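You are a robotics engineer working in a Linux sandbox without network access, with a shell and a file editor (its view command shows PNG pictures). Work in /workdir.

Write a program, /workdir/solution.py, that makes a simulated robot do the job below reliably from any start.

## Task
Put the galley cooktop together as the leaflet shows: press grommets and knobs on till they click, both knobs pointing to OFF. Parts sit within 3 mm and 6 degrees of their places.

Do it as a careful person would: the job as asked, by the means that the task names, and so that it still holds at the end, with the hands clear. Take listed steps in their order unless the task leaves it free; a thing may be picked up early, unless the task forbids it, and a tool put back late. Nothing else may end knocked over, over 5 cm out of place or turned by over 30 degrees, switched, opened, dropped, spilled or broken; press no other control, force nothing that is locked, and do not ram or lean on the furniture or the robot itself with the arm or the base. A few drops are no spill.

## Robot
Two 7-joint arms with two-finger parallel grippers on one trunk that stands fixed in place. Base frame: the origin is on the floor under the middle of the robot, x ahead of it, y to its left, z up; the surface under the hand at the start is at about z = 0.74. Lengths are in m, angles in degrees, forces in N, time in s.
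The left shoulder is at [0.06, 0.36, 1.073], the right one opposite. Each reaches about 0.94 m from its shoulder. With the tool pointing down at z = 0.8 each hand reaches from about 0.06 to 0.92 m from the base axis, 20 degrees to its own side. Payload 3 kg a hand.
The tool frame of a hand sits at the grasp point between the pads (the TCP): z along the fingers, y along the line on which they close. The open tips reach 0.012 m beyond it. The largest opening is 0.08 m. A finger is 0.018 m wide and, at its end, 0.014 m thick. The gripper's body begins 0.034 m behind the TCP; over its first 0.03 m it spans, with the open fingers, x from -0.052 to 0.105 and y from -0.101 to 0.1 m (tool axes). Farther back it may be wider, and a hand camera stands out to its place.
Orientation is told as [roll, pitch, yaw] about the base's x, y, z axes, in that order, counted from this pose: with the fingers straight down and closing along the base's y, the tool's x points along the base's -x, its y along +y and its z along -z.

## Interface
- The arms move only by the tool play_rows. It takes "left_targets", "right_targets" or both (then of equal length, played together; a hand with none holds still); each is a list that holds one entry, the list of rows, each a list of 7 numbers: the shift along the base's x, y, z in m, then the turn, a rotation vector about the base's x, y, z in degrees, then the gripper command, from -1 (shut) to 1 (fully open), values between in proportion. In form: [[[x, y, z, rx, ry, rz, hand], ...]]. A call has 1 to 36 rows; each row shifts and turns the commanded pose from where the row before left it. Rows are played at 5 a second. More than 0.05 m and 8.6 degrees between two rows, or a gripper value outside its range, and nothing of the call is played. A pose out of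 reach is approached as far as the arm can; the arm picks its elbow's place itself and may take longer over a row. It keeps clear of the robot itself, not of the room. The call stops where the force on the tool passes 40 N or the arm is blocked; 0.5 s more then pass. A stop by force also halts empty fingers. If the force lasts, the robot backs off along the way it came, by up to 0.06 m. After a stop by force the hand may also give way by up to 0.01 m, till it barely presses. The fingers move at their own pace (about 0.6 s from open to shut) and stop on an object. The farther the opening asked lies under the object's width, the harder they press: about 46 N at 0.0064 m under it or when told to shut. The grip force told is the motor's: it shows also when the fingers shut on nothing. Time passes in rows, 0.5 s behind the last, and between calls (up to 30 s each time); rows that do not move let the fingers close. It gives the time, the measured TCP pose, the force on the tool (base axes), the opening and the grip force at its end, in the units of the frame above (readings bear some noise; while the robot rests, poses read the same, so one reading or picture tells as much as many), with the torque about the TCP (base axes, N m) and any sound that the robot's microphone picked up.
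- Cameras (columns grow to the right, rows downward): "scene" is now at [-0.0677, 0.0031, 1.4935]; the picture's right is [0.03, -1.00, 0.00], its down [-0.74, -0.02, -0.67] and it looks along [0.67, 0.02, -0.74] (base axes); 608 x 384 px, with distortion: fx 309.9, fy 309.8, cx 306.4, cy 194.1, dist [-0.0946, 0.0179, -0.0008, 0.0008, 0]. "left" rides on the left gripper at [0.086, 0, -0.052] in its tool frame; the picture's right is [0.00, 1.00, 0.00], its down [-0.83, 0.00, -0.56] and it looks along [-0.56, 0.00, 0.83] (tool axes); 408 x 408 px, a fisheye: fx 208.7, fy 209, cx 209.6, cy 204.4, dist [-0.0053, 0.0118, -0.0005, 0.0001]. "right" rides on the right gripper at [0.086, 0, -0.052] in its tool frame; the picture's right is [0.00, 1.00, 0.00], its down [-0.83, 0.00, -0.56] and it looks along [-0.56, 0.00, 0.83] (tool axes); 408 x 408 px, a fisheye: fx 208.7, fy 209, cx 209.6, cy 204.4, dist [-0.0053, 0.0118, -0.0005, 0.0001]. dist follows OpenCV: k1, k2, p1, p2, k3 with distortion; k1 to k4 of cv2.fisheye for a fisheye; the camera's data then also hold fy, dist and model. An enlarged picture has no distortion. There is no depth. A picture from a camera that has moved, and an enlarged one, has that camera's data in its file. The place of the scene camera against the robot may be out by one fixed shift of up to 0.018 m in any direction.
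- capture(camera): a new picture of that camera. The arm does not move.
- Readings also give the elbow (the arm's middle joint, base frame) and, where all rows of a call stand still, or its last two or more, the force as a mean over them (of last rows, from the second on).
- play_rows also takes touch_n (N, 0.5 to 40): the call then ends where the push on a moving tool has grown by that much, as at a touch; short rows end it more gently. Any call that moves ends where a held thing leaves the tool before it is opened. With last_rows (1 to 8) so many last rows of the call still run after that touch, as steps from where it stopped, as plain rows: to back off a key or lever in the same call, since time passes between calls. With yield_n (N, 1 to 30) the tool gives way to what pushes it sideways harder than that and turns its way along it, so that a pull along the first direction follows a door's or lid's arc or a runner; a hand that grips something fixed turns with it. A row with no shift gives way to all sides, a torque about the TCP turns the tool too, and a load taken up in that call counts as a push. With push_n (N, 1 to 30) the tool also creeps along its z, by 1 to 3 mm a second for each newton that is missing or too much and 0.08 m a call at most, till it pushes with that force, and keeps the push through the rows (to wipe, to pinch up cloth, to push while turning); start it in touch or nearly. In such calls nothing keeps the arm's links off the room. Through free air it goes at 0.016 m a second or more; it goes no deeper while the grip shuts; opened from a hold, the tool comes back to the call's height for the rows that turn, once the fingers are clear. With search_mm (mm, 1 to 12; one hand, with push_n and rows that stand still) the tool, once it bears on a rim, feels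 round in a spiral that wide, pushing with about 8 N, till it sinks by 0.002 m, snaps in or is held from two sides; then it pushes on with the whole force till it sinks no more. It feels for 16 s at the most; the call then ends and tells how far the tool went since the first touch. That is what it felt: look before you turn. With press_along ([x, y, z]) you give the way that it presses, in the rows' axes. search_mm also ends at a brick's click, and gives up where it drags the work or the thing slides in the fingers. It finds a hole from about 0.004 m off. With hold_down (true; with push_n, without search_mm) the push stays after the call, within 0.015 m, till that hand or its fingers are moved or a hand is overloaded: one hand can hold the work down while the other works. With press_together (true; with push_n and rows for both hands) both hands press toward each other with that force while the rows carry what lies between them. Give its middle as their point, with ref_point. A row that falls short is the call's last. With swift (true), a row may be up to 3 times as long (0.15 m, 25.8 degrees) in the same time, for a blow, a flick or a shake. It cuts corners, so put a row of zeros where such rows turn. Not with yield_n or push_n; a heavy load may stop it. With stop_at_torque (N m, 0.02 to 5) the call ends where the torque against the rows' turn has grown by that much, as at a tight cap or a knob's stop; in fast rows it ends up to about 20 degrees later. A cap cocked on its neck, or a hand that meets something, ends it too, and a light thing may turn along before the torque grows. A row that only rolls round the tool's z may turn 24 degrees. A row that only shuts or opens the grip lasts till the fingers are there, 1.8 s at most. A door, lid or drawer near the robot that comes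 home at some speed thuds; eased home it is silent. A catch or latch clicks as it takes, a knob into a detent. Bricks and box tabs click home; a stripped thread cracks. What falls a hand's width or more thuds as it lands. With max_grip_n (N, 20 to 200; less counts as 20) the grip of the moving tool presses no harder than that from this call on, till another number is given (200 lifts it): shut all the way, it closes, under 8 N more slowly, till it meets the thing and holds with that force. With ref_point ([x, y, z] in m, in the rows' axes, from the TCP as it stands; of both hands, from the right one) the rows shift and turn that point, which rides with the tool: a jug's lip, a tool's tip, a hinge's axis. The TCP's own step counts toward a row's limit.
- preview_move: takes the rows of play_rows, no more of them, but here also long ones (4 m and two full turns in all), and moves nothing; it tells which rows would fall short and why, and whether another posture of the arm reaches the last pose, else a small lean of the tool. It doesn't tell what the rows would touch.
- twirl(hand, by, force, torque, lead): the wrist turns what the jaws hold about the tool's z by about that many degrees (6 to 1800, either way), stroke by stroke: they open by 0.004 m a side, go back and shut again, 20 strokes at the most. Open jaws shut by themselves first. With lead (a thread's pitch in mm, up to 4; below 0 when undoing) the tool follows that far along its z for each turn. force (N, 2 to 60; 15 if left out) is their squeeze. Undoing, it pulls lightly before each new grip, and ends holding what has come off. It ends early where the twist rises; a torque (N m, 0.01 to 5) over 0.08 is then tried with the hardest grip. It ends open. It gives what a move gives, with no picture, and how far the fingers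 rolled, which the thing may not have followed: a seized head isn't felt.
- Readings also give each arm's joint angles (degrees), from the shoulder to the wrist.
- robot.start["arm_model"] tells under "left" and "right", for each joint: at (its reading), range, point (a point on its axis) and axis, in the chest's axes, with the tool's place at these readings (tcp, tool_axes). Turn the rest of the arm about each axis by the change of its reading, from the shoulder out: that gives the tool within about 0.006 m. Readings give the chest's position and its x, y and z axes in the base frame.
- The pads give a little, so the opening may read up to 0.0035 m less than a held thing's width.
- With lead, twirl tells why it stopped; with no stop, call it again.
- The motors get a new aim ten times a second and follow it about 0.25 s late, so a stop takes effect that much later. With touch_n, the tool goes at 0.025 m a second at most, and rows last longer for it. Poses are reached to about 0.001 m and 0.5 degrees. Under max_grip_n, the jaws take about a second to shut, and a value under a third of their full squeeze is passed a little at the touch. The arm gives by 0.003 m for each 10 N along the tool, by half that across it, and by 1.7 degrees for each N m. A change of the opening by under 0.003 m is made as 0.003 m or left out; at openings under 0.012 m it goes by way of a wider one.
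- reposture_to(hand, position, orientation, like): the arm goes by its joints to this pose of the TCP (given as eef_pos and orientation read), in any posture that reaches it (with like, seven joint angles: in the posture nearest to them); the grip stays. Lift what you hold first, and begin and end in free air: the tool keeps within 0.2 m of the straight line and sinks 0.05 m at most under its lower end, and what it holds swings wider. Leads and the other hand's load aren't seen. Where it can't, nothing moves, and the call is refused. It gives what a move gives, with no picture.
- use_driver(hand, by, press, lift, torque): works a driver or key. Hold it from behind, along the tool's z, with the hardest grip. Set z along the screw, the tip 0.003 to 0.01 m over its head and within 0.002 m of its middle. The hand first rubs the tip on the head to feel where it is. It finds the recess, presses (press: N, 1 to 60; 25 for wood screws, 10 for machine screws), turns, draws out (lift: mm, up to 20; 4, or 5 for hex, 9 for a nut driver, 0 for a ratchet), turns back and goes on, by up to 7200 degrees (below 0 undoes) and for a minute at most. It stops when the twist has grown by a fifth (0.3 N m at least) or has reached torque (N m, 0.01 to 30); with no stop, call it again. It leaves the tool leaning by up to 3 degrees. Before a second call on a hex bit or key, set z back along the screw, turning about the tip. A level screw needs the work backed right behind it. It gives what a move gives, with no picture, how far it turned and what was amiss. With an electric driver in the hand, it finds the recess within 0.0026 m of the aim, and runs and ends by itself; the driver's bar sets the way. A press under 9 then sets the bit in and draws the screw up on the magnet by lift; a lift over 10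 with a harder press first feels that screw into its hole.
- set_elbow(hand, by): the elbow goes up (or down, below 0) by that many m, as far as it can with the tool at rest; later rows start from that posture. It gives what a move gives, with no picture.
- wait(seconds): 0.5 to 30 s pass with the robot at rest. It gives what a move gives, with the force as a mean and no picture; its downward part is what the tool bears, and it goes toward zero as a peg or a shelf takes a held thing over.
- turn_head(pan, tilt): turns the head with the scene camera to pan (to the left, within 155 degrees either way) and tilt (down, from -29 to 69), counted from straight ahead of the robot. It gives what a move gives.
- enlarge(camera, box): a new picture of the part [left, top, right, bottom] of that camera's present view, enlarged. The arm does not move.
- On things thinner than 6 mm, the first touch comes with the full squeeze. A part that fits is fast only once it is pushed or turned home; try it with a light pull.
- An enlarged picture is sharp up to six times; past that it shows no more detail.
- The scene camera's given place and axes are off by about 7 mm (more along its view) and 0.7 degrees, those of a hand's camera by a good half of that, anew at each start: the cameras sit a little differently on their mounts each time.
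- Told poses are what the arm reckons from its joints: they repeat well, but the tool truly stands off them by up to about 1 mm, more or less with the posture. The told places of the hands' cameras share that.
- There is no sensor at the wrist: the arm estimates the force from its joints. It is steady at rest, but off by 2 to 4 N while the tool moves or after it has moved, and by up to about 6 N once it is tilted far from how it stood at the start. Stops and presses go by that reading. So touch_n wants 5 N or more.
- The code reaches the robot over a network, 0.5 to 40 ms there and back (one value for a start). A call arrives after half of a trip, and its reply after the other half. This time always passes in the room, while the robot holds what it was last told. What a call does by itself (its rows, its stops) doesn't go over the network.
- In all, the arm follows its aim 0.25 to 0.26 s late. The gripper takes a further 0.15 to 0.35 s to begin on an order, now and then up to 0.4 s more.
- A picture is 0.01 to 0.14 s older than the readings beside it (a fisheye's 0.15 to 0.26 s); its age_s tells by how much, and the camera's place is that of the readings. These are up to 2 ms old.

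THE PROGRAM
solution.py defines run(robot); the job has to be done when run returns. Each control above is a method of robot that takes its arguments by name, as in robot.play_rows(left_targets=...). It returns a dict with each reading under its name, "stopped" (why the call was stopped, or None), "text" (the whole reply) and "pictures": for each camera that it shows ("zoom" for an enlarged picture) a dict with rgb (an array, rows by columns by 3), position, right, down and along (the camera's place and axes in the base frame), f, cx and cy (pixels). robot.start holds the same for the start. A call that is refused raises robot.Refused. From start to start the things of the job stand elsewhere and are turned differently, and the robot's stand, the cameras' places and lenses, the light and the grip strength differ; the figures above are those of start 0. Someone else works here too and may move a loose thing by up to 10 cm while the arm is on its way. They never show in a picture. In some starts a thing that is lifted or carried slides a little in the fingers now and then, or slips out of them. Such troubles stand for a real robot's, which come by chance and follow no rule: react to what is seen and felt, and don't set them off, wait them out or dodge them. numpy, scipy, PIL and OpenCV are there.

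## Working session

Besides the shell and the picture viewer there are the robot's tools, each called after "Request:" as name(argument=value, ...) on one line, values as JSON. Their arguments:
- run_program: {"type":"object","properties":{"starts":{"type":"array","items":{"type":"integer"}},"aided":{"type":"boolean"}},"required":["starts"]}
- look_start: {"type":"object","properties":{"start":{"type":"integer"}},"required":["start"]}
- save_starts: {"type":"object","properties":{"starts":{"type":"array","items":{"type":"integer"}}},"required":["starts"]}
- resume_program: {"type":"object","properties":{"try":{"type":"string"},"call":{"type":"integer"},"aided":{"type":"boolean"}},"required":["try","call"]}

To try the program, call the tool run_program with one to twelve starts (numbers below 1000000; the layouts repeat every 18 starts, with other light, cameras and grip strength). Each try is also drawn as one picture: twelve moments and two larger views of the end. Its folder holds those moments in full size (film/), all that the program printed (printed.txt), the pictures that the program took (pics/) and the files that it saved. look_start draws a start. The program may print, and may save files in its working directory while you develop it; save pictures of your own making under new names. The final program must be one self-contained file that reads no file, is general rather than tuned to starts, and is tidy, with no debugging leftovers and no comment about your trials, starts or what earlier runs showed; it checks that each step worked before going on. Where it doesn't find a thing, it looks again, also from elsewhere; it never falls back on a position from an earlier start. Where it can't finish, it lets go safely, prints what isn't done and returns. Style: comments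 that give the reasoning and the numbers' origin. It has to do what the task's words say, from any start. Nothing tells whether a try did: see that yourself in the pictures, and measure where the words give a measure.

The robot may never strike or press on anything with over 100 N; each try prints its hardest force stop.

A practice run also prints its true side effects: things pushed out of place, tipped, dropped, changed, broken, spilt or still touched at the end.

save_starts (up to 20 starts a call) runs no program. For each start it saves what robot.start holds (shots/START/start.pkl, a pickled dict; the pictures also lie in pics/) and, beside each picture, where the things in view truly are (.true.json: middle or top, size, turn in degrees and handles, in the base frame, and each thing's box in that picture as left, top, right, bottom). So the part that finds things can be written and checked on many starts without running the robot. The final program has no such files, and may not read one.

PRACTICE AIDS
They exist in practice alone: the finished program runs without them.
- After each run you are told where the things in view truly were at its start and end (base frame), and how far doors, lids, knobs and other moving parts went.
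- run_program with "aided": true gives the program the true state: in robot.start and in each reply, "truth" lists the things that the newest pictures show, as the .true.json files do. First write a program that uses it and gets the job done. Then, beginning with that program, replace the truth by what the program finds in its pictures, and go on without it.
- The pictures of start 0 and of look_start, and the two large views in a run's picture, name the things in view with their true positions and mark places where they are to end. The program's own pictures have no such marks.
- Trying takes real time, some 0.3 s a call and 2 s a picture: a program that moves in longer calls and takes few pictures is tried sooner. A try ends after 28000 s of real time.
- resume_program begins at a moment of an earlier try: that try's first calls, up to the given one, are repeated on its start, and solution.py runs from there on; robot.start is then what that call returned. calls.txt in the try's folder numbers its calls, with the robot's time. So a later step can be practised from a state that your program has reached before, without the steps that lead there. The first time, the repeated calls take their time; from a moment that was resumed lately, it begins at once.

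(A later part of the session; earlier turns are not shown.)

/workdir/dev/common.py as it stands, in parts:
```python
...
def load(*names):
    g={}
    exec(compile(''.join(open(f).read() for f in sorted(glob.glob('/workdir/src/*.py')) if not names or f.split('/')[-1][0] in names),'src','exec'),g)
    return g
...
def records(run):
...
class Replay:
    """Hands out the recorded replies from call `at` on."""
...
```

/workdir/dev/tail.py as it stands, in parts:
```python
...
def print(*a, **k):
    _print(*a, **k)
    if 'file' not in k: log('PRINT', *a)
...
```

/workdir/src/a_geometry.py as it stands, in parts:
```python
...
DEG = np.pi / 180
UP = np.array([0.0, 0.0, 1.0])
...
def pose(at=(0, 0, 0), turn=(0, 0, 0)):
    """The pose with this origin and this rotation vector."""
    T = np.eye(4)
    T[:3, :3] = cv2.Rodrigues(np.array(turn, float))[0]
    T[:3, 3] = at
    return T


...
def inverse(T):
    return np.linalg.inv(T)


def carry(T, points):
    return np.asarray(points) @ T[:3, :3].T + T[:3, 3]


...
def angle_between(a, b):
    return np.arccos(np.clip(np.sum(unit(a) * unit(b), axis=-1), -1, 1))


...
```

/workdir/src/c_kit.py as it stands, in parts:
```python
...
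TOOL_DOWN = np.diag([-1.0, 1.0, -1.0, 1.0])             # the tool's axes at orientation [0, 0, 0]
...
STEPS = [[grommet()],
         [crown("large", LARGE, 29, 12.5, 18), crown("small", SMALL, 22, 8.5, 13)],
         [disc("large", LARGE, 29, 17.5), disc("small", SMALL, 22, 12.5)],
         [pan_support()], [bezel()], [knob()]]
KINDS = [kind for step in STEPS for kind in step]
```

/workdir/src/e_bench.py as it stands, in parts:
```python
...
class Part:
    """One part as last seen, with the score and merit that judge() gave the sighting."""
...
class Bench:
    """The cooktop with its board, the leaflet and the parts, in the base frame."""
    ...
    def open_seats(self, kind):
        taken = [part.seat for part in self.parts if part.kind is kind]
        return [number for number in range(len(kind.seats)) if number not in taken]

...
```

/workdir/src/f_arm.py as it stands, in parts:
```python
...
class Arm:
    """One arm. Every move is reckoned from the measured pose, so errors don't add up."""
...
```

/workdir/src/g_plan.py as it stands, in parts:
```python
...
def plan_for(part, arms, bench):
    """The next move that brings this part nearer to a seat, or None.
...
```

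```bash
cd /workdir && cat build.py dev/tail.py dev/common.py dev/survey.py dev/sub.py dev/crop.py dev/mos.py
```

```text
"""build.py final | dev [steps=N] [resume=RUN:CALL]"""
import glob, sys, pickle
def source(): return ''.join(open(f).read() for f in sorted(glob.glob('/workdir/src/*.py')))
if __name__ == '__main__':
    s = source()
    if sys.argv[1] == 'dev':
        mode = {}
        for a in sys.argv[2:]:
            k, v = a.split('=')
            if k == 'resume':
                run, call = v.split(':'); mode['call'] = int(call)
                mode['state'] = pickle.load(open(f'/workdir/runs/{run}/states.pkl', 'rb'))[int(call)]
            else: mode[k] = int(v)
        s += open('/workdir/dev/tail.py').read().replace('@MODE@', repr(mode))
    compile(s, 'solution.py', 'exec'); open('/workdir/solution.py', 'w').write(s); print(len(s.split('\n')), 'lines')


# ===== development harness =====
import pickle, time, traceback, sys
MODE = @MODE@
class Recorder:
    def __init__(s, robot):
        s.robot, s.start, s.Refused, s.n, s.clock = robot, robot.start, robot.Refused, 0, 0
        s.f = open('rec.pkl', 'wb'); s.dump('start', {}, robot.start)
    def dump(s, name, kw, r):
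        r = dict(r)
        if r.get('pictures'):
            r['pictures'] = {k: dict(p, rgb=cv2.imencode('.png', np.asarray(p['rgb']))[1]) for k, p in r['pictures'].items()}
        pickle.dump((name, kw, r), s.f); s.f.flush()
    def __getattr__(s, name):
        def call(**kw):
            r = getattr(s.robot, name)(**kw); s.n += 1; s.clock = r.get('clock', s.clock); s.dump(name, kw, r)
            if r.get('stopped') or r.get('heard') or 'fall short' in r['text']:
                log('   !', name, {k: v for k, v in kw.items() if 'targets' not in k}, str(r.get('stopped'))[:110], r.get('heard', ''), r['text'][:250] if name == 'preview_move' else '')
            return r
        return call
LOG = None; ROBOT = None; CPU0 = time.process_time()
def log(*a):
    print(f'[{ROBOT.n} {ROBOT.clock:.0f}s cpu{time.process_time()-CPU0:.0f}]', *a, file=LOG, flush=True)
def vec(T):
    return f'{(T[:3,3]*1000).round(1).tolist()} {(Rotation.from_matrix(T[:3,:3]).as_rotvec()/DEG).round(1).tolist()}'
def tvec(T):
    return f'{(T[:3,3]*1000).round(1).tolist()} rpy{Rotation.from_matrix((T@TOOL_DOWN)[:3,:3]).as_euler("xyz",degrees=True).round(0).tolist()}'
def pstr(p):
    return f'{p.kind.name} mid{(p.middle*1000).round(1).tolist()} tilt{angle_between(p.T[:3,2],UP)/DEG:.0f} merit{p.merit*1000:.0f}'
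def wrap(owner, name, before=None, after=None):
    f = owner[name] if isinstance(owner, dict) else getattr(owner, name)
    def w(*a, **k):
        c = before(*a, **k) if before else None
        r = f(*a, **k)
        if after: after(r, c, *a, **k)
        return r
    owner.__setitem__(name, w) if isinstance(owner, dict) else setattr(owner, name, w)
G = globals(); LAST = {}
def keep(r, c, kind, T, view):
    if r[1] > LAST.get('m', -9): LAST.update(m=r[1], s=r[0])
wrap(G, 'judge', after=keep)
wrap(Head, 'find_cooktop', after=lambda r, c, h: log('cooktop', vec(h.bench.cooktop)))
wrap(Head, 'find_leaflet', after=lambda r, c, h: log('leaflet', None if h.bench.leaflet is None else vec(h.bench.leaflet)))
wrap(Head, 'find_parts', after=lambda r, c, h: log('parts', *['\n      ' + pstr(p) for p in h.bench.parts if p.seat is None], '\n   missing', [k.name for k in h.bench.missing()]))
wrap(Job, 'search_by_hand', before=lambda j: j.bench.missing(), after=lambda r, c, j: c and log('by hand', *['\n      ' + pstr(p) for p in j.bench.parts if p.seat is None], '\n   missing', [k.name for k in j.bench.missing()]))
wrap(G, 'calibrate', after=lambda r, c, arm, T: log('calibrated', arm.side, 'mount', vec(arm.mount), 'cooktop', vec(r)))
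wrap(G, 'look_at', before=lambda arm, p, b: (LAST.clear(), p.middle)[1], after=lambda r, c, arm, p, b: log('  look', r, f'score {LAST.get("s",0):.2f}', pstr(p), 'moved', ((p.middle - c) * 1000).round(1).tolist()))
wrap(G, 'look_at_load', before=lambda arm, v: (LAST.clear(), arm.hold)[1], after=lambda r, c, arm, v: log('  load', r, f'score {LAST.get("s",0):.2f}', 'w', arm.width, 'shift', ((carry(arm.hold, arm.load.kind.shape.middle) - carry(c, arm.load.kind.shape.middle)) * 1000).round(1).tolist(), 'turn', (turn_between(c, arm.hold) / DEG).round(1).tolist()))
wrap(G, 'drift_at', after=lambda r, c, p, v, b: log('  drift', ((carry(r, p) - p) * 1000).round(1).tolist(), round(np.arctan2(r[1, 0], r[0, 0]) / DEG, 2)))
wrap(Job, 'plan', after=lambda r, c, j, p, arms: log(' plan', pstr(p), None if r is None else f'{r.arm.side} cost {r.cost:.1f} seat {r.goal.seat} grasp {tvec(r.grasp)} place {tvec(r.target @ r.handle)}'))
wrap(Job, 'take', after=lambda r, c, j, p, plan: log('  gripped', r.arm.width, r.arm.grip, 'off', ((r.arm.tool - r.grasp)[:3, 3] * 1000).round(1).tolist()))
wrap(Job, 'lower', after=lambda r, c, j, arm, tool, entry: log('  lowered', r, 'off', ((arm.tool - tool)[:3, 3] * 1000).round(1).tolist()))
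wrap(G, 'offset', after=lambda r, c, *a: log(f'  offset {r[0]*1000:.1f} mm {r[1]/DEG:.1f} deg'))
wrap(Job, 'press', before=lambda j, p: log(' press', pstr(p)))
def state(j):
    b = j.bench
    return dict(cooktop=b.cooktop, leaflet=b.leaflet, parts=[dict(p.__dict__, kind=KINDS.index(p.kind)) for p in b.parts], seen=j.head.cooktop_seen,
                lens=dict(j.head.lens, rgb=np.zeros(j.head.lens['rgb'].shape[:2] + (0,))),
                arms=[dict({k: v for k, v in a.__dict__.items() if k != 'robot'}, lens=dict(a.lens, rgb=np.zeros((408, 408, 0)))) for a in j.arms])
def restore(robot, S):
    j = Job.__new__(Job); j.bench = b = Bench(); j.head = Head(robot, b); j.head.lens, j.head.cooktop_seen = S['lens'], S['seen']
    b.cooktop, b.leaflet = S['cooktop'], S['leaflet']; j.arms = []
    for d in S['parts']:
        p = Part(None, None); p.__dict__.update(d, kind=KINDS[d['kind']]); b.parts.append(p)
    for d in S['arms']:
        a = Arm.__new__(Arm); a.__dict__.update(d, robot=robot); j.arms.append(a)
    return j
STATES = {}
def checkpoint(j, *a):
    STATES[ROBOT.n] = pickle.dumps(state(j)); log('== advance')
    if isinstance(ROBOT, Recorder): pickle.dump(STATES, open('states.pkl', 'wb'))
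wrap(Job, 'advance', before=checkpoint)
_print = print
def print(*a, **k):
    _print(*a, **k)
    if 'file' not in k: log('PRINT', *a)
def run(robot, recorded=True):
    global LOG, ROBOT
    ROBOT = robot = Recorder(robot) if recorded else robot
    LOG = open('log.txt', 'w') if recorded else sys.stdout
    try:
        if 'state' in MODE:
            job = restore(robot, pickle.loads(MODE['state'])); job.prepare = lambda: None; ROBOT.n = MODE['call']
        else:
            job = Job(robot)
        if 'gather' in MODE:
            G['spot_parts'] = lambda *a: []
            if MODE['gather'] == 0: Job.search_by_hand = lambda j: None
        if 'steps' in MODE: del STEPS[MODE['steps']:]
        if MODE.get('steps') == 0: wrap(Job, 'assemble', before=checkpoint)
        job.work()
    except Exception:
        print(traceback.format_exc()[-1500:])
    log('end')
import pickle,sys,glob,time
sys.path.insert(0,'/workdir/dev')
from mos import mos
def load(*names):
    g={}
    exec(compile(''.join(open(f).read() for f in sorted(glob.glob('/workdir/src/*.py')) if not names or f.split('/')[-1][0] in names),'src','exec'),g)
    return g
def draw(g,view,items,scale=2,crop=None):
    import cv2,numpy as np
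    im=cv2.resize(view.rgb.astype('u1')[...,::-1],None,fx=scale,fy=scale,interpolation=cv2.INTER_CUBIC)
    for shape,T in items:
        _,px,_,_=g['outline'](shape,view,g['inverse'](view.camera)@T)
        for p in px: cv2.circle(im,tuple(int(round(v*16)) for v in (p+0.5)*scale-0.5),12,(0,255,0),-1,cv2.LINE_AA,4)
    return im
import numpy as np, cv2, os
def records(run):
    out=[]
    with open(f'/workdir/runs/{run}/rec.pkl','rb') as f:
        while True:
            try: n,kw,r=pickle.load(f)
            except EOFError: break
            for p in (r.get('pictures') or {}).values(): p['rgb']=cv2.imdecode(p['rgb'],1)
            out.append((n,kw,r))
    return out
class Replay:
    """Hands out the recorded replies from call `at` on."""
    class Refused(Exception): pass
    def __init__(s,recs,at=0): s.recs,s.n,s.start,s.clock=recs,at,recs[0][2],0
    def __getattr__(s,name):
        def call(**kw):
            s.n+=1; n,k,r=s.recs[s.n]; assert n==name,(s.n,n,name); return r
        return call
def true_things(recs):
    seen={}
    for _,_,r in recs:
        for t in r.get('truth') or []:
            if not any(k[0]==t['name'] and np.linalg.norm(np.subtract(k[1],t['centre']))<.004 for k in seen): seen[(t['name'],tuple(t['centre']))]=t
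    N={'rubber grommet':'grommet','knob bezel':'bezel','cooktop knob':'knob'}
    return [dict(t,name=N.get(t['name'],t['name'])) for t in seen.values()]
SURVEYS=sorted((os.path.basename(d) for d in glob.glob('/workdir/runs/01[012]_start*')),key=lambda r:int(r.split('start')[1]))
from common import *
from multiprocessing import Pool
g=load(); globals().update(g)
np.set_printoptions(suppress=True,precision=1,linewidth=200)
def one(run):
    R=records(run); tr=true_things(R); B=np.array([t for t in tr if t['name']=='cooktop body'][0]['centre'][:2]+[.797])
    rb=Replay(R,2); b=Bench(); h=Head(rb,b); h.find_cooktop(); h.find_leaflet(); b.shift(pose(B)@inverse(b.cooktop))
    seen=[]; ims=[]; sp=g['spot_parts']; ep=g['explain_patch']
    tried=[]
    def ep2(k,v,px,*a):
        p=ep(k,v,px,*a); tried.append((v,px,p))
        if p: seen.append((p,v))
        return p
    g['explain_patch']=ep2; t0=time.process_time(); h.find_parts(); dt=time.process_time()-t0; g['explain_patch']=ep
    for v in dict.fromkeys(v for v,_,_ in tried):
        im=draw(g,v,[(q.kind.shape,q.T) for q,w in seen if w is v],1); ims.append(im)
        for w,px,p in tried:
            if w is v and p is None: cv2.circle(im,px.astype(int),5,(255,0,255),2)
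    out=[f'{run} {dt:.0f}s tried {len(tried)} missing {[k.name for k in b.missing()]}']; sc=[]
    for q,v in seen:
        t=min(tr,key=lambda t:np.linalg.norm(q.middle-t['centre'])+(t['name']!=q.kind.name)*.01); e=(q.middle-t['centre'])*1000; tilt=round(angle_between(q.T[:3,2],UP)/DEG)
        ok=t['name']==q.kind.name and np.linalg.norm(e)<4 and abs(tilt-t['tilt'])<10
        if ok: sc.append((q.kind.name,q.score))
        if not ok or VERB: out.append(f"     {'KEPT' if q in b.parts else 'drop'} {q.kind.name} / {t['name']} at {((np.array(t['centre'])-B)*1000).round()} err {e} tilt {tilt}/{t['tilt']} merit {q.merit*1000:.0f} score {q.score:.2f}")
    mos(ims,f'sv_{run.split("start")[1]}.png',3)
    return '\n'.join(out),sc,pickle.dumps(dict(cooktop=b.cooktop,leaflet=b.leaflet,parts=[(KINDS.index(p.kind),p.T) for p in b.parts]))
VERB=False
runs=[r for r in SURVEYS if len(sys.argv)<2 or r.split('start')[1] in sys.argv[1:]]
S={}
for run,(o,sc,st) in zip(runs,Pool(2).imap(one,runs)):
    print(o,flush=True); open(f'bench_{int(run.split("start")[1])%18}.pkl','wb').write(st)
    for k,s in sc: S.setdefault(k,[]).append(s)
for k,s in S.items(): print(k,len(s),np.percentile(s,[0,10,50,90,100]).round(2).tolist())
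def sub(f,a,b):
    f='/workdir/'+f; s=open(f).read(); assert s.count(a)==1,(f,s.count(a),a); open(f,'w').write(s.replace(a,b))
from common import *
g=load(); globals().update(g)
ims=[]
for s,name,near in (('0','large burner disc',None),('33','large burner disc',None),('30','large burner disc',None),('23','knob',(.447,-.334)),('32','knob',(.344,.084)),('1','bezel',(.248,.045)),('35','large burner crown',None),('26','grommet',(.457,-.462))):
    run=[r for r in SURVEYS if r.endswith('start'+s)][0]; R=records(run); tr=true_things(R); B=np.array([t for t in tr if t['name']=='cooktop body'][0]['centre'][:2]+[.797])
    rb=Replay(R,2); b=Bench(); h=Head(rb,b); h.find_cooktop(); h.find_leaflet(); b.shift(pose(B)@inverse(b.cooktop))
    t=min((t for t in tr if t['name']==name),key=lambda t:0 if near is None else np.hypot(*np.subtract(t['centre'][:2],near)))
    vs=[h.view(np.eye(3)) for _ in range(6)]; v=max(vs,key=lambda v:min(*v.project(t['centre']),*(v.size-v.project(t['centre']))))
    c=v.project(t['centre']); k=[k for k in KINDS if k.name==name][0]
    im=cv2.getRectSubPix(v.rgb.astype('u1')[...,::-1].copy(),(130,130),tuple(c)); lk=cv2.getRectSubPix((likeness(v,k.colour)*255).astype('u1'),(130,130),tuple(c))
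    sc,me,T=recognise(k,v,c,.745,.02); ov=cv2.getRectSubPix(draw(g,v,[(k.shape,T)],2),(260,260),tuple(2*c+.5))
    print(s,name,t['tilt'],round(sc,2),round(me*1000),(carry(T,k.shape.middle)-t['centre']).round(4),angle_between(T[:3,2],UP)/DEG)
    ims+=[cv2.resize(im,None,fx=2,fy=2),cv2.resize(np.dstack([lk]*3),None,fx=2,fy=2),ov]
mos(ims,'m.png',6)
import cv2,numpy as np,sys
def mos(files,out,cols=4,scale=1):
    ims=[cv2.imread(f) if isinstance(f,str) else f for f in files]
    ims=[cv2.resize(i,None,fx=scale,fy=scale,interpolation=cv2.INTER_CUBIC) if scale!=1 else i for i in ims]
    h=max(i.shape[0] for i in ims); w=max(i.shape[1] for i in ims)
    rows=(len(ims)+cols-1)//cols
    m=np.zeros((rows*h,cols*w,3),np.uint8)
    for k,i in enumerate(ims):
        m[k//cols*h:k//cols*h+i.shape[0],k%cols*w:k%cols*w+i.shape[1]]=i
        if isinstance(files[k],str): cv2.putText(m,files[k].split('/')[-1][:-4],(k%cols*w+3,k//cols*h+14),0,0.5,(0,255,0),1)
    cv2.imwrite(out,m)
if __name__=='__main__':
    mos(sys.argv[3:],sys.argv[1],int(sys.argv[2]))
```

View /workdir/start0/pics/000_scene.png

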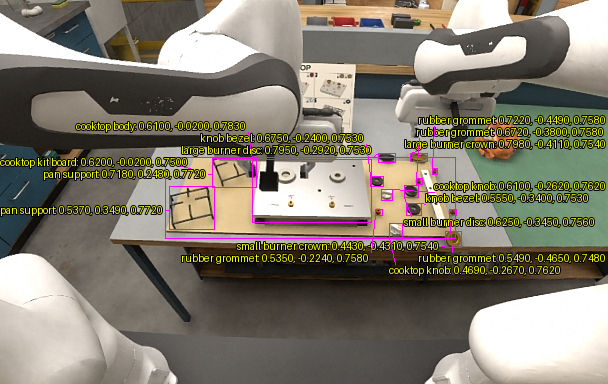

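```bash
cd /workdir/dev && cat > plan.py <<'EOF'
from common import *
from multiprocessing import Pool
g=load(); globals().update(g)
np.set_printoptions(suppress=True,precision=1,linewidth=200)
R0=records('010_start0')
def tvec(T): return f'{(T[:3,3]*1000).round().astype(int).tolist()} {Rotation.from_matrix((T@TOOL_DOWN)[:3,:3]).as_euler("xyz",degrees=True).round(0).astype(int).tolist()}'
def one(L):
    S=pickle.load(open(f'bench_{L}.pkl','rb')); b=Bench(); b.cooktop,b.leaflet=S['cooktop'],S['leaflet']; b.parts=[Part(KINDS[k],T) for k,T in S['parts']]
    rb=Replay(R0); arms=[Arm(rb,'left'),Arm(rb,'right')]
    for a in arms: a.tool=pose((0.36,0.72*a.sign,1.1))@TOOL_DOWN
    out=[f'layout {L} cooktop {(b.cooktop[:3,3]*1000).round()}']; t0=time.process_time(); moves=0
    for kinds in STEPS:
        for _ in range(14):
            parts=sorted([p for p in b.parts if p.kind in kinds and p.seat is None],key=lambda p:p.T[2,2])
            if not parts: break
            for p in parts:
                t=time.process_time(); pl=plan_for(p,arms,b); tilt=angle_between(p.T[:3,2],UP)/DEG
                loc=(carry(inverse(b.cooktop),p.middle)*1000).round()
                if pl is None: out.append(f'   NONE {p.kind.name} at {loc} tilt {tilt:.0f} {time.process_time()-t:.1f}s'); continue
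                moves+=1
                if VERB or pl.cost>9 or pl.goal.seat is None: out.append(f'   {p.kind.name} at {loc} tilt {tilt:.0f}: {pl.arm.side} cost {pl.cost:.1f} seat {pl.goal.seat} {tvec(pl.grasp)} -> {tvec(pl.target@pl.handle)} {time.process_time()-t:.1f}s')
                p.T,p.seat=pl.target,pl.goal.seat
                break
            else:
                out.append('   STUCK')
                for p in parts: p.seat=b.open_seats(p.kind)[0]; p.T=b.cooktop@p.kind.seats[p.seat]
                break
    out[0]+=f' moves {moves} cpu {time.process_time()-t0:.0f}'
    return '\n'.join(out)
VERB='v' in sys.argv
for o in Pool(2).imap(one,[int(a) for a in sys.argv[1:] if a!='v'] or range(18)): print(o,flush=True)
EOF
export OMP_NUM_THREADS=1; time python plan.py v 0 3
```

```text
layout 0 cooktop [610. -20. 797.] moves 14 cpu 2
   grommet at [ -61. -445.  -49.] tilt 88: right cost 7.6 seat None [550, -473, 757] [0, 48, -82] -> [524, -147, 815] [0, -40, 120] 0.8s
   grommet at [  62. -360.  -39.] tilt 0: right cost 0.6 seat 3 [672, -380, 771] [0, 0, 75] -> [584, -44, 811] [0, 0, 45] 0.3s
   grommet at [ -75. -204.  -39.] tilt 0: right cost 0.6 seat 1 [535, -224, 771] [0, 0, 90] -> [584, 120, 811] [0, 0, 60] 0.3s
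   grommet at [ 120. -433.  -46.] tilt 0: right cost 0.6 seat 2 [730, -453, 764] [0, 0, -30] -> [699, -160, 811] [0, 0, 30] 0.1s
   grommet at [ -90. -120.    9.] tilt 0: left cost 0.8 seat 0 [520, -140, 820] [0, 0, -60] -> [699, 5, 811] [0, 0, -45] 0.3s
   small burner crown at [-168. -410.  -42.] tilt 31: right cost 3.2 seat 0 [433, -430, 767] [8, -1, -14] -> [642, -103, 825] [0, 30, 75] 0.1s
   large burner crown at [ 187. -390.  -42.] tilt 25: right cost 4.0 seat 0 [804, -410, 769] [6, 5, 168] -> [643, 62, 825] [0, 30, 150] 0.1s
   small burner disc at [  15. -325.  -41.] tilt 0: right cost 2.5 seat 0 [625, -345, 767] [0, 0, 15] -> [642, -102, 832] [0, 0, 45] 0.1s
   pan support at [106. 268. -24.] tilt 0: left cost 0.2 seat 0 [703, 273, 799] [0, 0, -63] -> [642, 91, 846] [0, 0, -90] 0.0s
   pan support at [-74. 368. -24.] tilt 0: left cost 0.3 seat 1 [508, 338, 799] [0, 0, 20] -> [642, -73, 846] [0, 0, -90] 0.0s
   bezel at [  65. -220.  -44.] tilt 0: right cost 3.8 seat 0 [675, -240, 762] [0, 0, 90] -> [524, 40, 810] [0, 0, 60] 0.1s
   bezel at [ -55. -320.  -44.] tilt 0: right cost 3.0 seat 1 [555, -340, 762] [0, 0, 15] -> [524, -80, 810] [0, 0, 30] 0.1s
   knob at [-141. -247.  -35.] tilt 2: right cost 0.5 seat 0 [469, -266, 764] [-2, 1, 36] -> [524, 40, 821] [0, 0, 165] 0.1s
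   knob at [  -0. -242.  -35.] tilt 1: right cost 0.4 seat 1 [610, -262, 764] [-1, 0, 104] -> [524, -80, 821] [0, 0, 30] 0.1s
layout 3 cooktop [460.  30. 797.] moves 15 cpu 4
   grommet at [ -51. -449.  -48.] tilt 90: right cost 10.1 seat None [405, -427, 757] [0, 50, -118] -> [527, 26, 815] [0, -40, 150] 0.8s
   grommet at [ -38. -364.  -39.] tilt 89: right cost 9.9 seat None [423, -327, 766] [0, 39, 80] -> [374, -98, 814] [0, -50, 120] 0.7s
   grommet at [-127. -419.  -39.] tilt 0: right cost 2.9 seat 3 [333, -387, 772] [0, 10, -105] -> [434, 4, 811] [0, 10, 75] 0.3s
   grommet at [ 197. -313.  -48.] tilt 0: right cost 0.5 seat 0 [657, -283, 762] [0, 0, 15] -> [550, 55, 811] [0, 0, 60] 0.2s
   grommet at [ -90. -120.    9.] tilt 0: right cost 0.5 seat 1 [370, -90, 820] [0, 0, 60] -> [434, 170, 811] [0, 0, 75] 0.4s
   grommet at [60.  0.  9.] tilt 0: right cost 0.5 seat 2 [520, 30, 820] [0, 0, 60] -> [550, -110, 811] [0, 0, 45] 0.2s
   small burner crown at [  52. -230.  -38.] tilt 0: right cost 0.2 seat 0 [512, -200, 773] [0, 0, 75] -> [492, -52, 823] [0, 0, 60] 0.2s
   large burner crown at [ 133. -314.  -37.] tilt 0: right cost 0.2 seat 0 [593, -284, 773] [0, 0, 30] -> [492, 112, 823] [0, 0, 75] 0.2s
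   small burner disc at [  15. -325.  -40.] tilt 0: right cost 2.5 seat 0 [475, -295, 768] [0, 0, 30] -> [492, -52, 832] [0, 0, 60] 0.2s
   pan support at [-84. 378. -29.] tilt 5: left cost 0.3 seat 1 [349, 396, 794] [-5, 0, 30] -> [492, -23, 846] [0, 0, -90] 0.0s
   pan support at [ 92. 371. -24.] tilt 0: left cost 0.1 seat 0 [523, 401, 799] [0, 0, -2] -> [492, 141, 846] [0, 0, -90] 0.0s
   bezel at [ -55. -235.  -44.] tilt 0: right cost 3.6 seat 0 [405, -205, 762] [0, 0, 75] -> [374, 90, 810] [0, 0, 75] 0.1s
   bezel at [ -55. -320.  -44.] tilt 0: left cost 3.9 seat 1 [405, -290, 762] [0, 0, -75] -> [374, -30, 810] [0, 0, -75] 0.1s
   knob at [-165.   73.  -36.] tilt 25: right cost 1.5 seat 0 [296, 103, 763] [-11, -12, 35] -> [372, 90, 821] [0, 10, -165] 0.1s
   knob at [-125. -320.  -34.] tilt 3: left cost 0.2 seat 1 [335, -290, 765] [3, -2, -95] -> [374, -30, 821] [0, 0, -60] 0.1s
real	0m4.504s
user	0m6.245s
sys	0m0.441s
```

```bash
cd /workdir/dev && export OMP_NUM_THREADS=1; time python plan.py
```

```text
layout 0 cooktop [610. -20. 797.] moves 14 cpu 2
   grommet at [ -61. -445.  -49.] tilt 88: right cost 7.6 seat None [550, -473, 757] [0, 48, -82] -> [524, -147, 815] [0, -40, 120] 0.7s
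layout 1 cooktop [410. 130. 797.] moves 13 cpu 4
   NONE grommet at [  28. -437.  -46.] tilt 77 0.5s
   NONE grommet at [  28. -437.  -46.] tilt 77 0.4s
   NONE grommet at [  28. -437.  -46.] tilt 77 0.4s
   NONE grommet at [  28. -437.  -46.] tilt 77 0.4s
   STUCK
   bezel at [-163.  -85.  -42.] tilt 32: right cost 10.3 seat 0 [248, 45, 765] [0, -32, 6] -> [327, 195, 810] [0, 0, 60] 0.1s
layout 2 cooktop [460. 130. 797.] moves 14 cpu 3
layout 3 cooktop [460.  30. 797.] moves 15 cpu 4
   grommet at [ -51. -449.  -48.] tilt 90: right cost 10.1 seat None [405, -427, 757] [0, 50, -118] -> [527, 26, 815] [0, -40, 150] 0.7s
   grommet at [ -38. -364.  -39.] tilt 89: right cost 9.9 seat None [423, -327, 766] [0, 39, 80] -> [374, -98, 814] [0, -50, 120] 0.8s
layout 4 cooktop [460.  30. 797.] moves 15 cpu 3
   grommet at [-154. -446.  -49.] tilt 88: right cost 7.9 seat None [306, -425, 757] [0, 48, -93] -> [527, 26, 815] [0, -40, 150] 0.7s
layout 5 cooktop [610.  80. 797.] moves 13 cpu 3
   NONE grommet at [ 220. -247.  -48.] tilt 90 0.4s
   NONE grommet at [ 220. -247.  -48.] tilt 90 0.4s
   NONE grommet at [ 220. -247.  -48.] tilt 90 0.4s
   NONE grommet at [ 220. -247.  -48.] tilt 90 0.4s
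   STUCK
layout 6 cooktop [410.  30. 797.] moves 14 cpu 2
layout 7 cooktop [510.  80. 797.] moves 15 cpu 3
   large burner disc at [ 189. -303.  -45.] tilt 19: right cost 1.3 seat None [697, -224, 761] [5, 8, 16] -> [478, 106, 813] [0, -10, 60] 0.6s
layout 8 cooktop [460. -20. 797.] moves 14 cpu 4
   NONE grommet at [  -4. -440.  -46.] tilt 180 0.4s
   grommet at [ -71. -364.  -39.] tilt 93: right cost 16.9 seat None [389, -378, 767] [0, 33, 93] -> [362, -135, 812] [0, -60, -30] 0.7s
   NONE grommet at [  -4. -440.  -46.] tilt 180 0.4s
   NONE grommet at [  -4. -440.  -46.] tilt 180 0.4s
   NONE grommet at [  -4. -440.  -46.] tilt 180 0.4s
   NONE grommet at [  -4. -440.  -46.] tilt 180 0.4s
   STUCK
layout 9 cooktop [660. 130. 797.] moves 16 cpu 3
   grommet at [-108. -364.  -39.] tilt 92: right cost 10.6 seat None [551, -226, 767] [0, 42, 99] -> [574, 2, 814] [0, -50, 120] 0.7s
   large burner disc at [ 166. -415.  -40.] tilt 0: right cost 1.7 seat None [824, -285, 766] [0, -10, 15] -> [599, 9, 814] [0, -10, 60] 0.6s
layout 10 cooktop [510. 130. 797.] moves 16 cpu 4
   grommet at [  72. -446.  -48.] tilt 90: right cost 9.2 seat None [582, -325, 757] [0, 50, -89] -> [454, 3, 815] [0, -40, 120] 0.7s
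   grommet at [ -16. -444.  -48.] tilt 89: right cost 9.7 seat None [494, -322, 757] [0, 49, -90] -> [577, 96, 815] [0, -40, 150] 0.8s
layout 11 cooktop [410.  80. 797.] moves 16 cpu 4
   grommet at [-176. -368.  -48.] tilt 92: left cost 8.0 seat None [226, -287, 757] [0, 42, 174] -> [479, 80, 814] [0, -50, 180] 0.7s
   grommet at [ -71. -451.  -49.] tilt 88: right cost 8.6 seat None [340, -379, 757] [0, 48, -79] -> [384, -47, 815] [0, -40, 120] 0.7s
layout 12 cooktop [660.  30. 797.] moves 17 cpu 3
   grommet at [ -31. -438.  -44.] tilt 180: right cost 11.6 seat None [629, -415, 755] [0, 50, -90] -> [631, -92, 813] [0, -40, 120] 0.4s
   grommet at [ -30. -120.    9.] tilt 90: left cost 11.8 seat None [627, -85, 815] [0, -30, -60] -> [562, 25, 812] [0, 60, -150] 0.7s
   large burner disc at [ 187. -372.  -44.] tilt 21: right cost 4.2 seat None [847, -342, 762] [0, -9, 1] -> [602, -93, 813] [0, -30, 120] 0.4s
layout 13 cooktop [560.  30. 797.] moves 14 cpu 2
layout 14 cooktop [510. 130. 797.] moves 15 cpu 3
   grommet at [-125. -449.  -49.] tilt 89: right cost 10.4 seat None [383, -327, 757] [0, 49, -100] -> [454, 3, 815] [0, -40, 120] 0.7s
layout 15 cooktop [560.  30. 797.] moves 14 cpu 2
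layout 16 cooktop [460.  30. 797.] moves 14 cpu 2
layout 17 cooktop [410.  80. 797.] moves 14 cpu 2
   grommet at [  38. -449.  -48.] tilt 84: right cost 15.6 seat 2 [441, -380, 755] [0, -24, 60] -> [504, -61, 812] [0, 60, -15] 0.1s
real	0m28.927s
user	0m53.480s
sys	0m2.327s
```

```bash
cd /workdir && python build.py dev
```

```text
1837 lines
```

Request:
run_program(starts=[20], aided=true)

```text
start 20: the program ran to its end; ended at 471 s after 381 calls; force stops 0; side effects: none; picture: runs/013_start20/film.png
truly, at the start (base frame, m): pan support middle [0.398, 0.46, 0.772], turned -21.0 degrees; pan support middle [0.588, 0.436, 0.772], turned 118.0 degrees; large burner crown middle [0.631, -0.278, 0.759], turned -139.0 degrees; large burner disc middle [0.631, -0.164, 0.756], turned 113.0 degrees; small burner crown middle [0.52, -0.112, 0.759], turned 25.0 degrees; small burner disc middle [0.475, -0.195, 0.756], turned -90.0 degrees; knob bezel middle [0.427, -0.101, 0.753], turned -76.0 degrees; knob bezel middle [0.405, -0.19, 0.753], turned -90.0 degrees; rubber grommet middle [0.322, -0.269, 0.758], turned 134.0 degrees; rubber grommet middle [0.402, -0.298, 0.758], turned -77.0 degrees; rubber grommet middle [0.46, -0.299, 0.758], turned 123.0 degrees; rubber grommet middle [0.53, -0.208, 0.758], turned 114.0 degrees; cooktop knob middle [0.293, 0.012, 0.758], turned -174.0 degrees; cooktop knob middle [0.296, -0.125, 0.759], turned -165.0 degrees; cooktop body middle [0.46, 0.13, 0.783], turned -90.0 degrees; cooktop kit board middle [0.47, 0.13, 0.75], turned -90.0 degrees
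truly, at the end (base frame, m): pan support middle [0.493, 0.048, 0.821], turned -90.0 degrees; pan support middle [0.492, 0.212, 0.821], turned 90.0 degrees; large burner crown middle [0.493, 0.212, 0.809], turned -66.0 degrees; large burner disc middle [0.493, 0.212, 0.821], turned -171.0 degrees; small burner crown middle [0.493, 0.048, 0.809], turned 86.0 degrees; small burner disc middle [0.493, 0.048, 0.821], turned -34.0 degrees; knob bezel middle [0.375, 0.19, 0.801], turned 1.0 degrees; knob bezel middle [0.375, 0.07, 0.801], turned 12.0 degrees; rubber grommet middle [0.55, 0.155, 0.798], turned -103.0 degrees; rubber grommet middle [0.435, 0.106, 0.798], turned -14.0 degrees; rubber grommet middle [0.435, 0.27, 0.798], turned -168.0 degrees; rubber grommet middle [0.55, -0.009, 0.798], turned -178.0 degrees; cooktop knob middle [0.374, 0.19, 0.819], turned -90.0 degrees; cooktop knob middle [0.374, 0.07, 0.819], turned -91.0 degrees
Looking round again: the bezel isn't where it was seen.
Looking round again: the bezel isn't where it was seen.
Looking round again: the bezel isn't where it was seen.
Looking round again: the bezel isn't where it was seen.
Looking round again: the bezel isn't where it was seen.
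The cooktop is put together.
```

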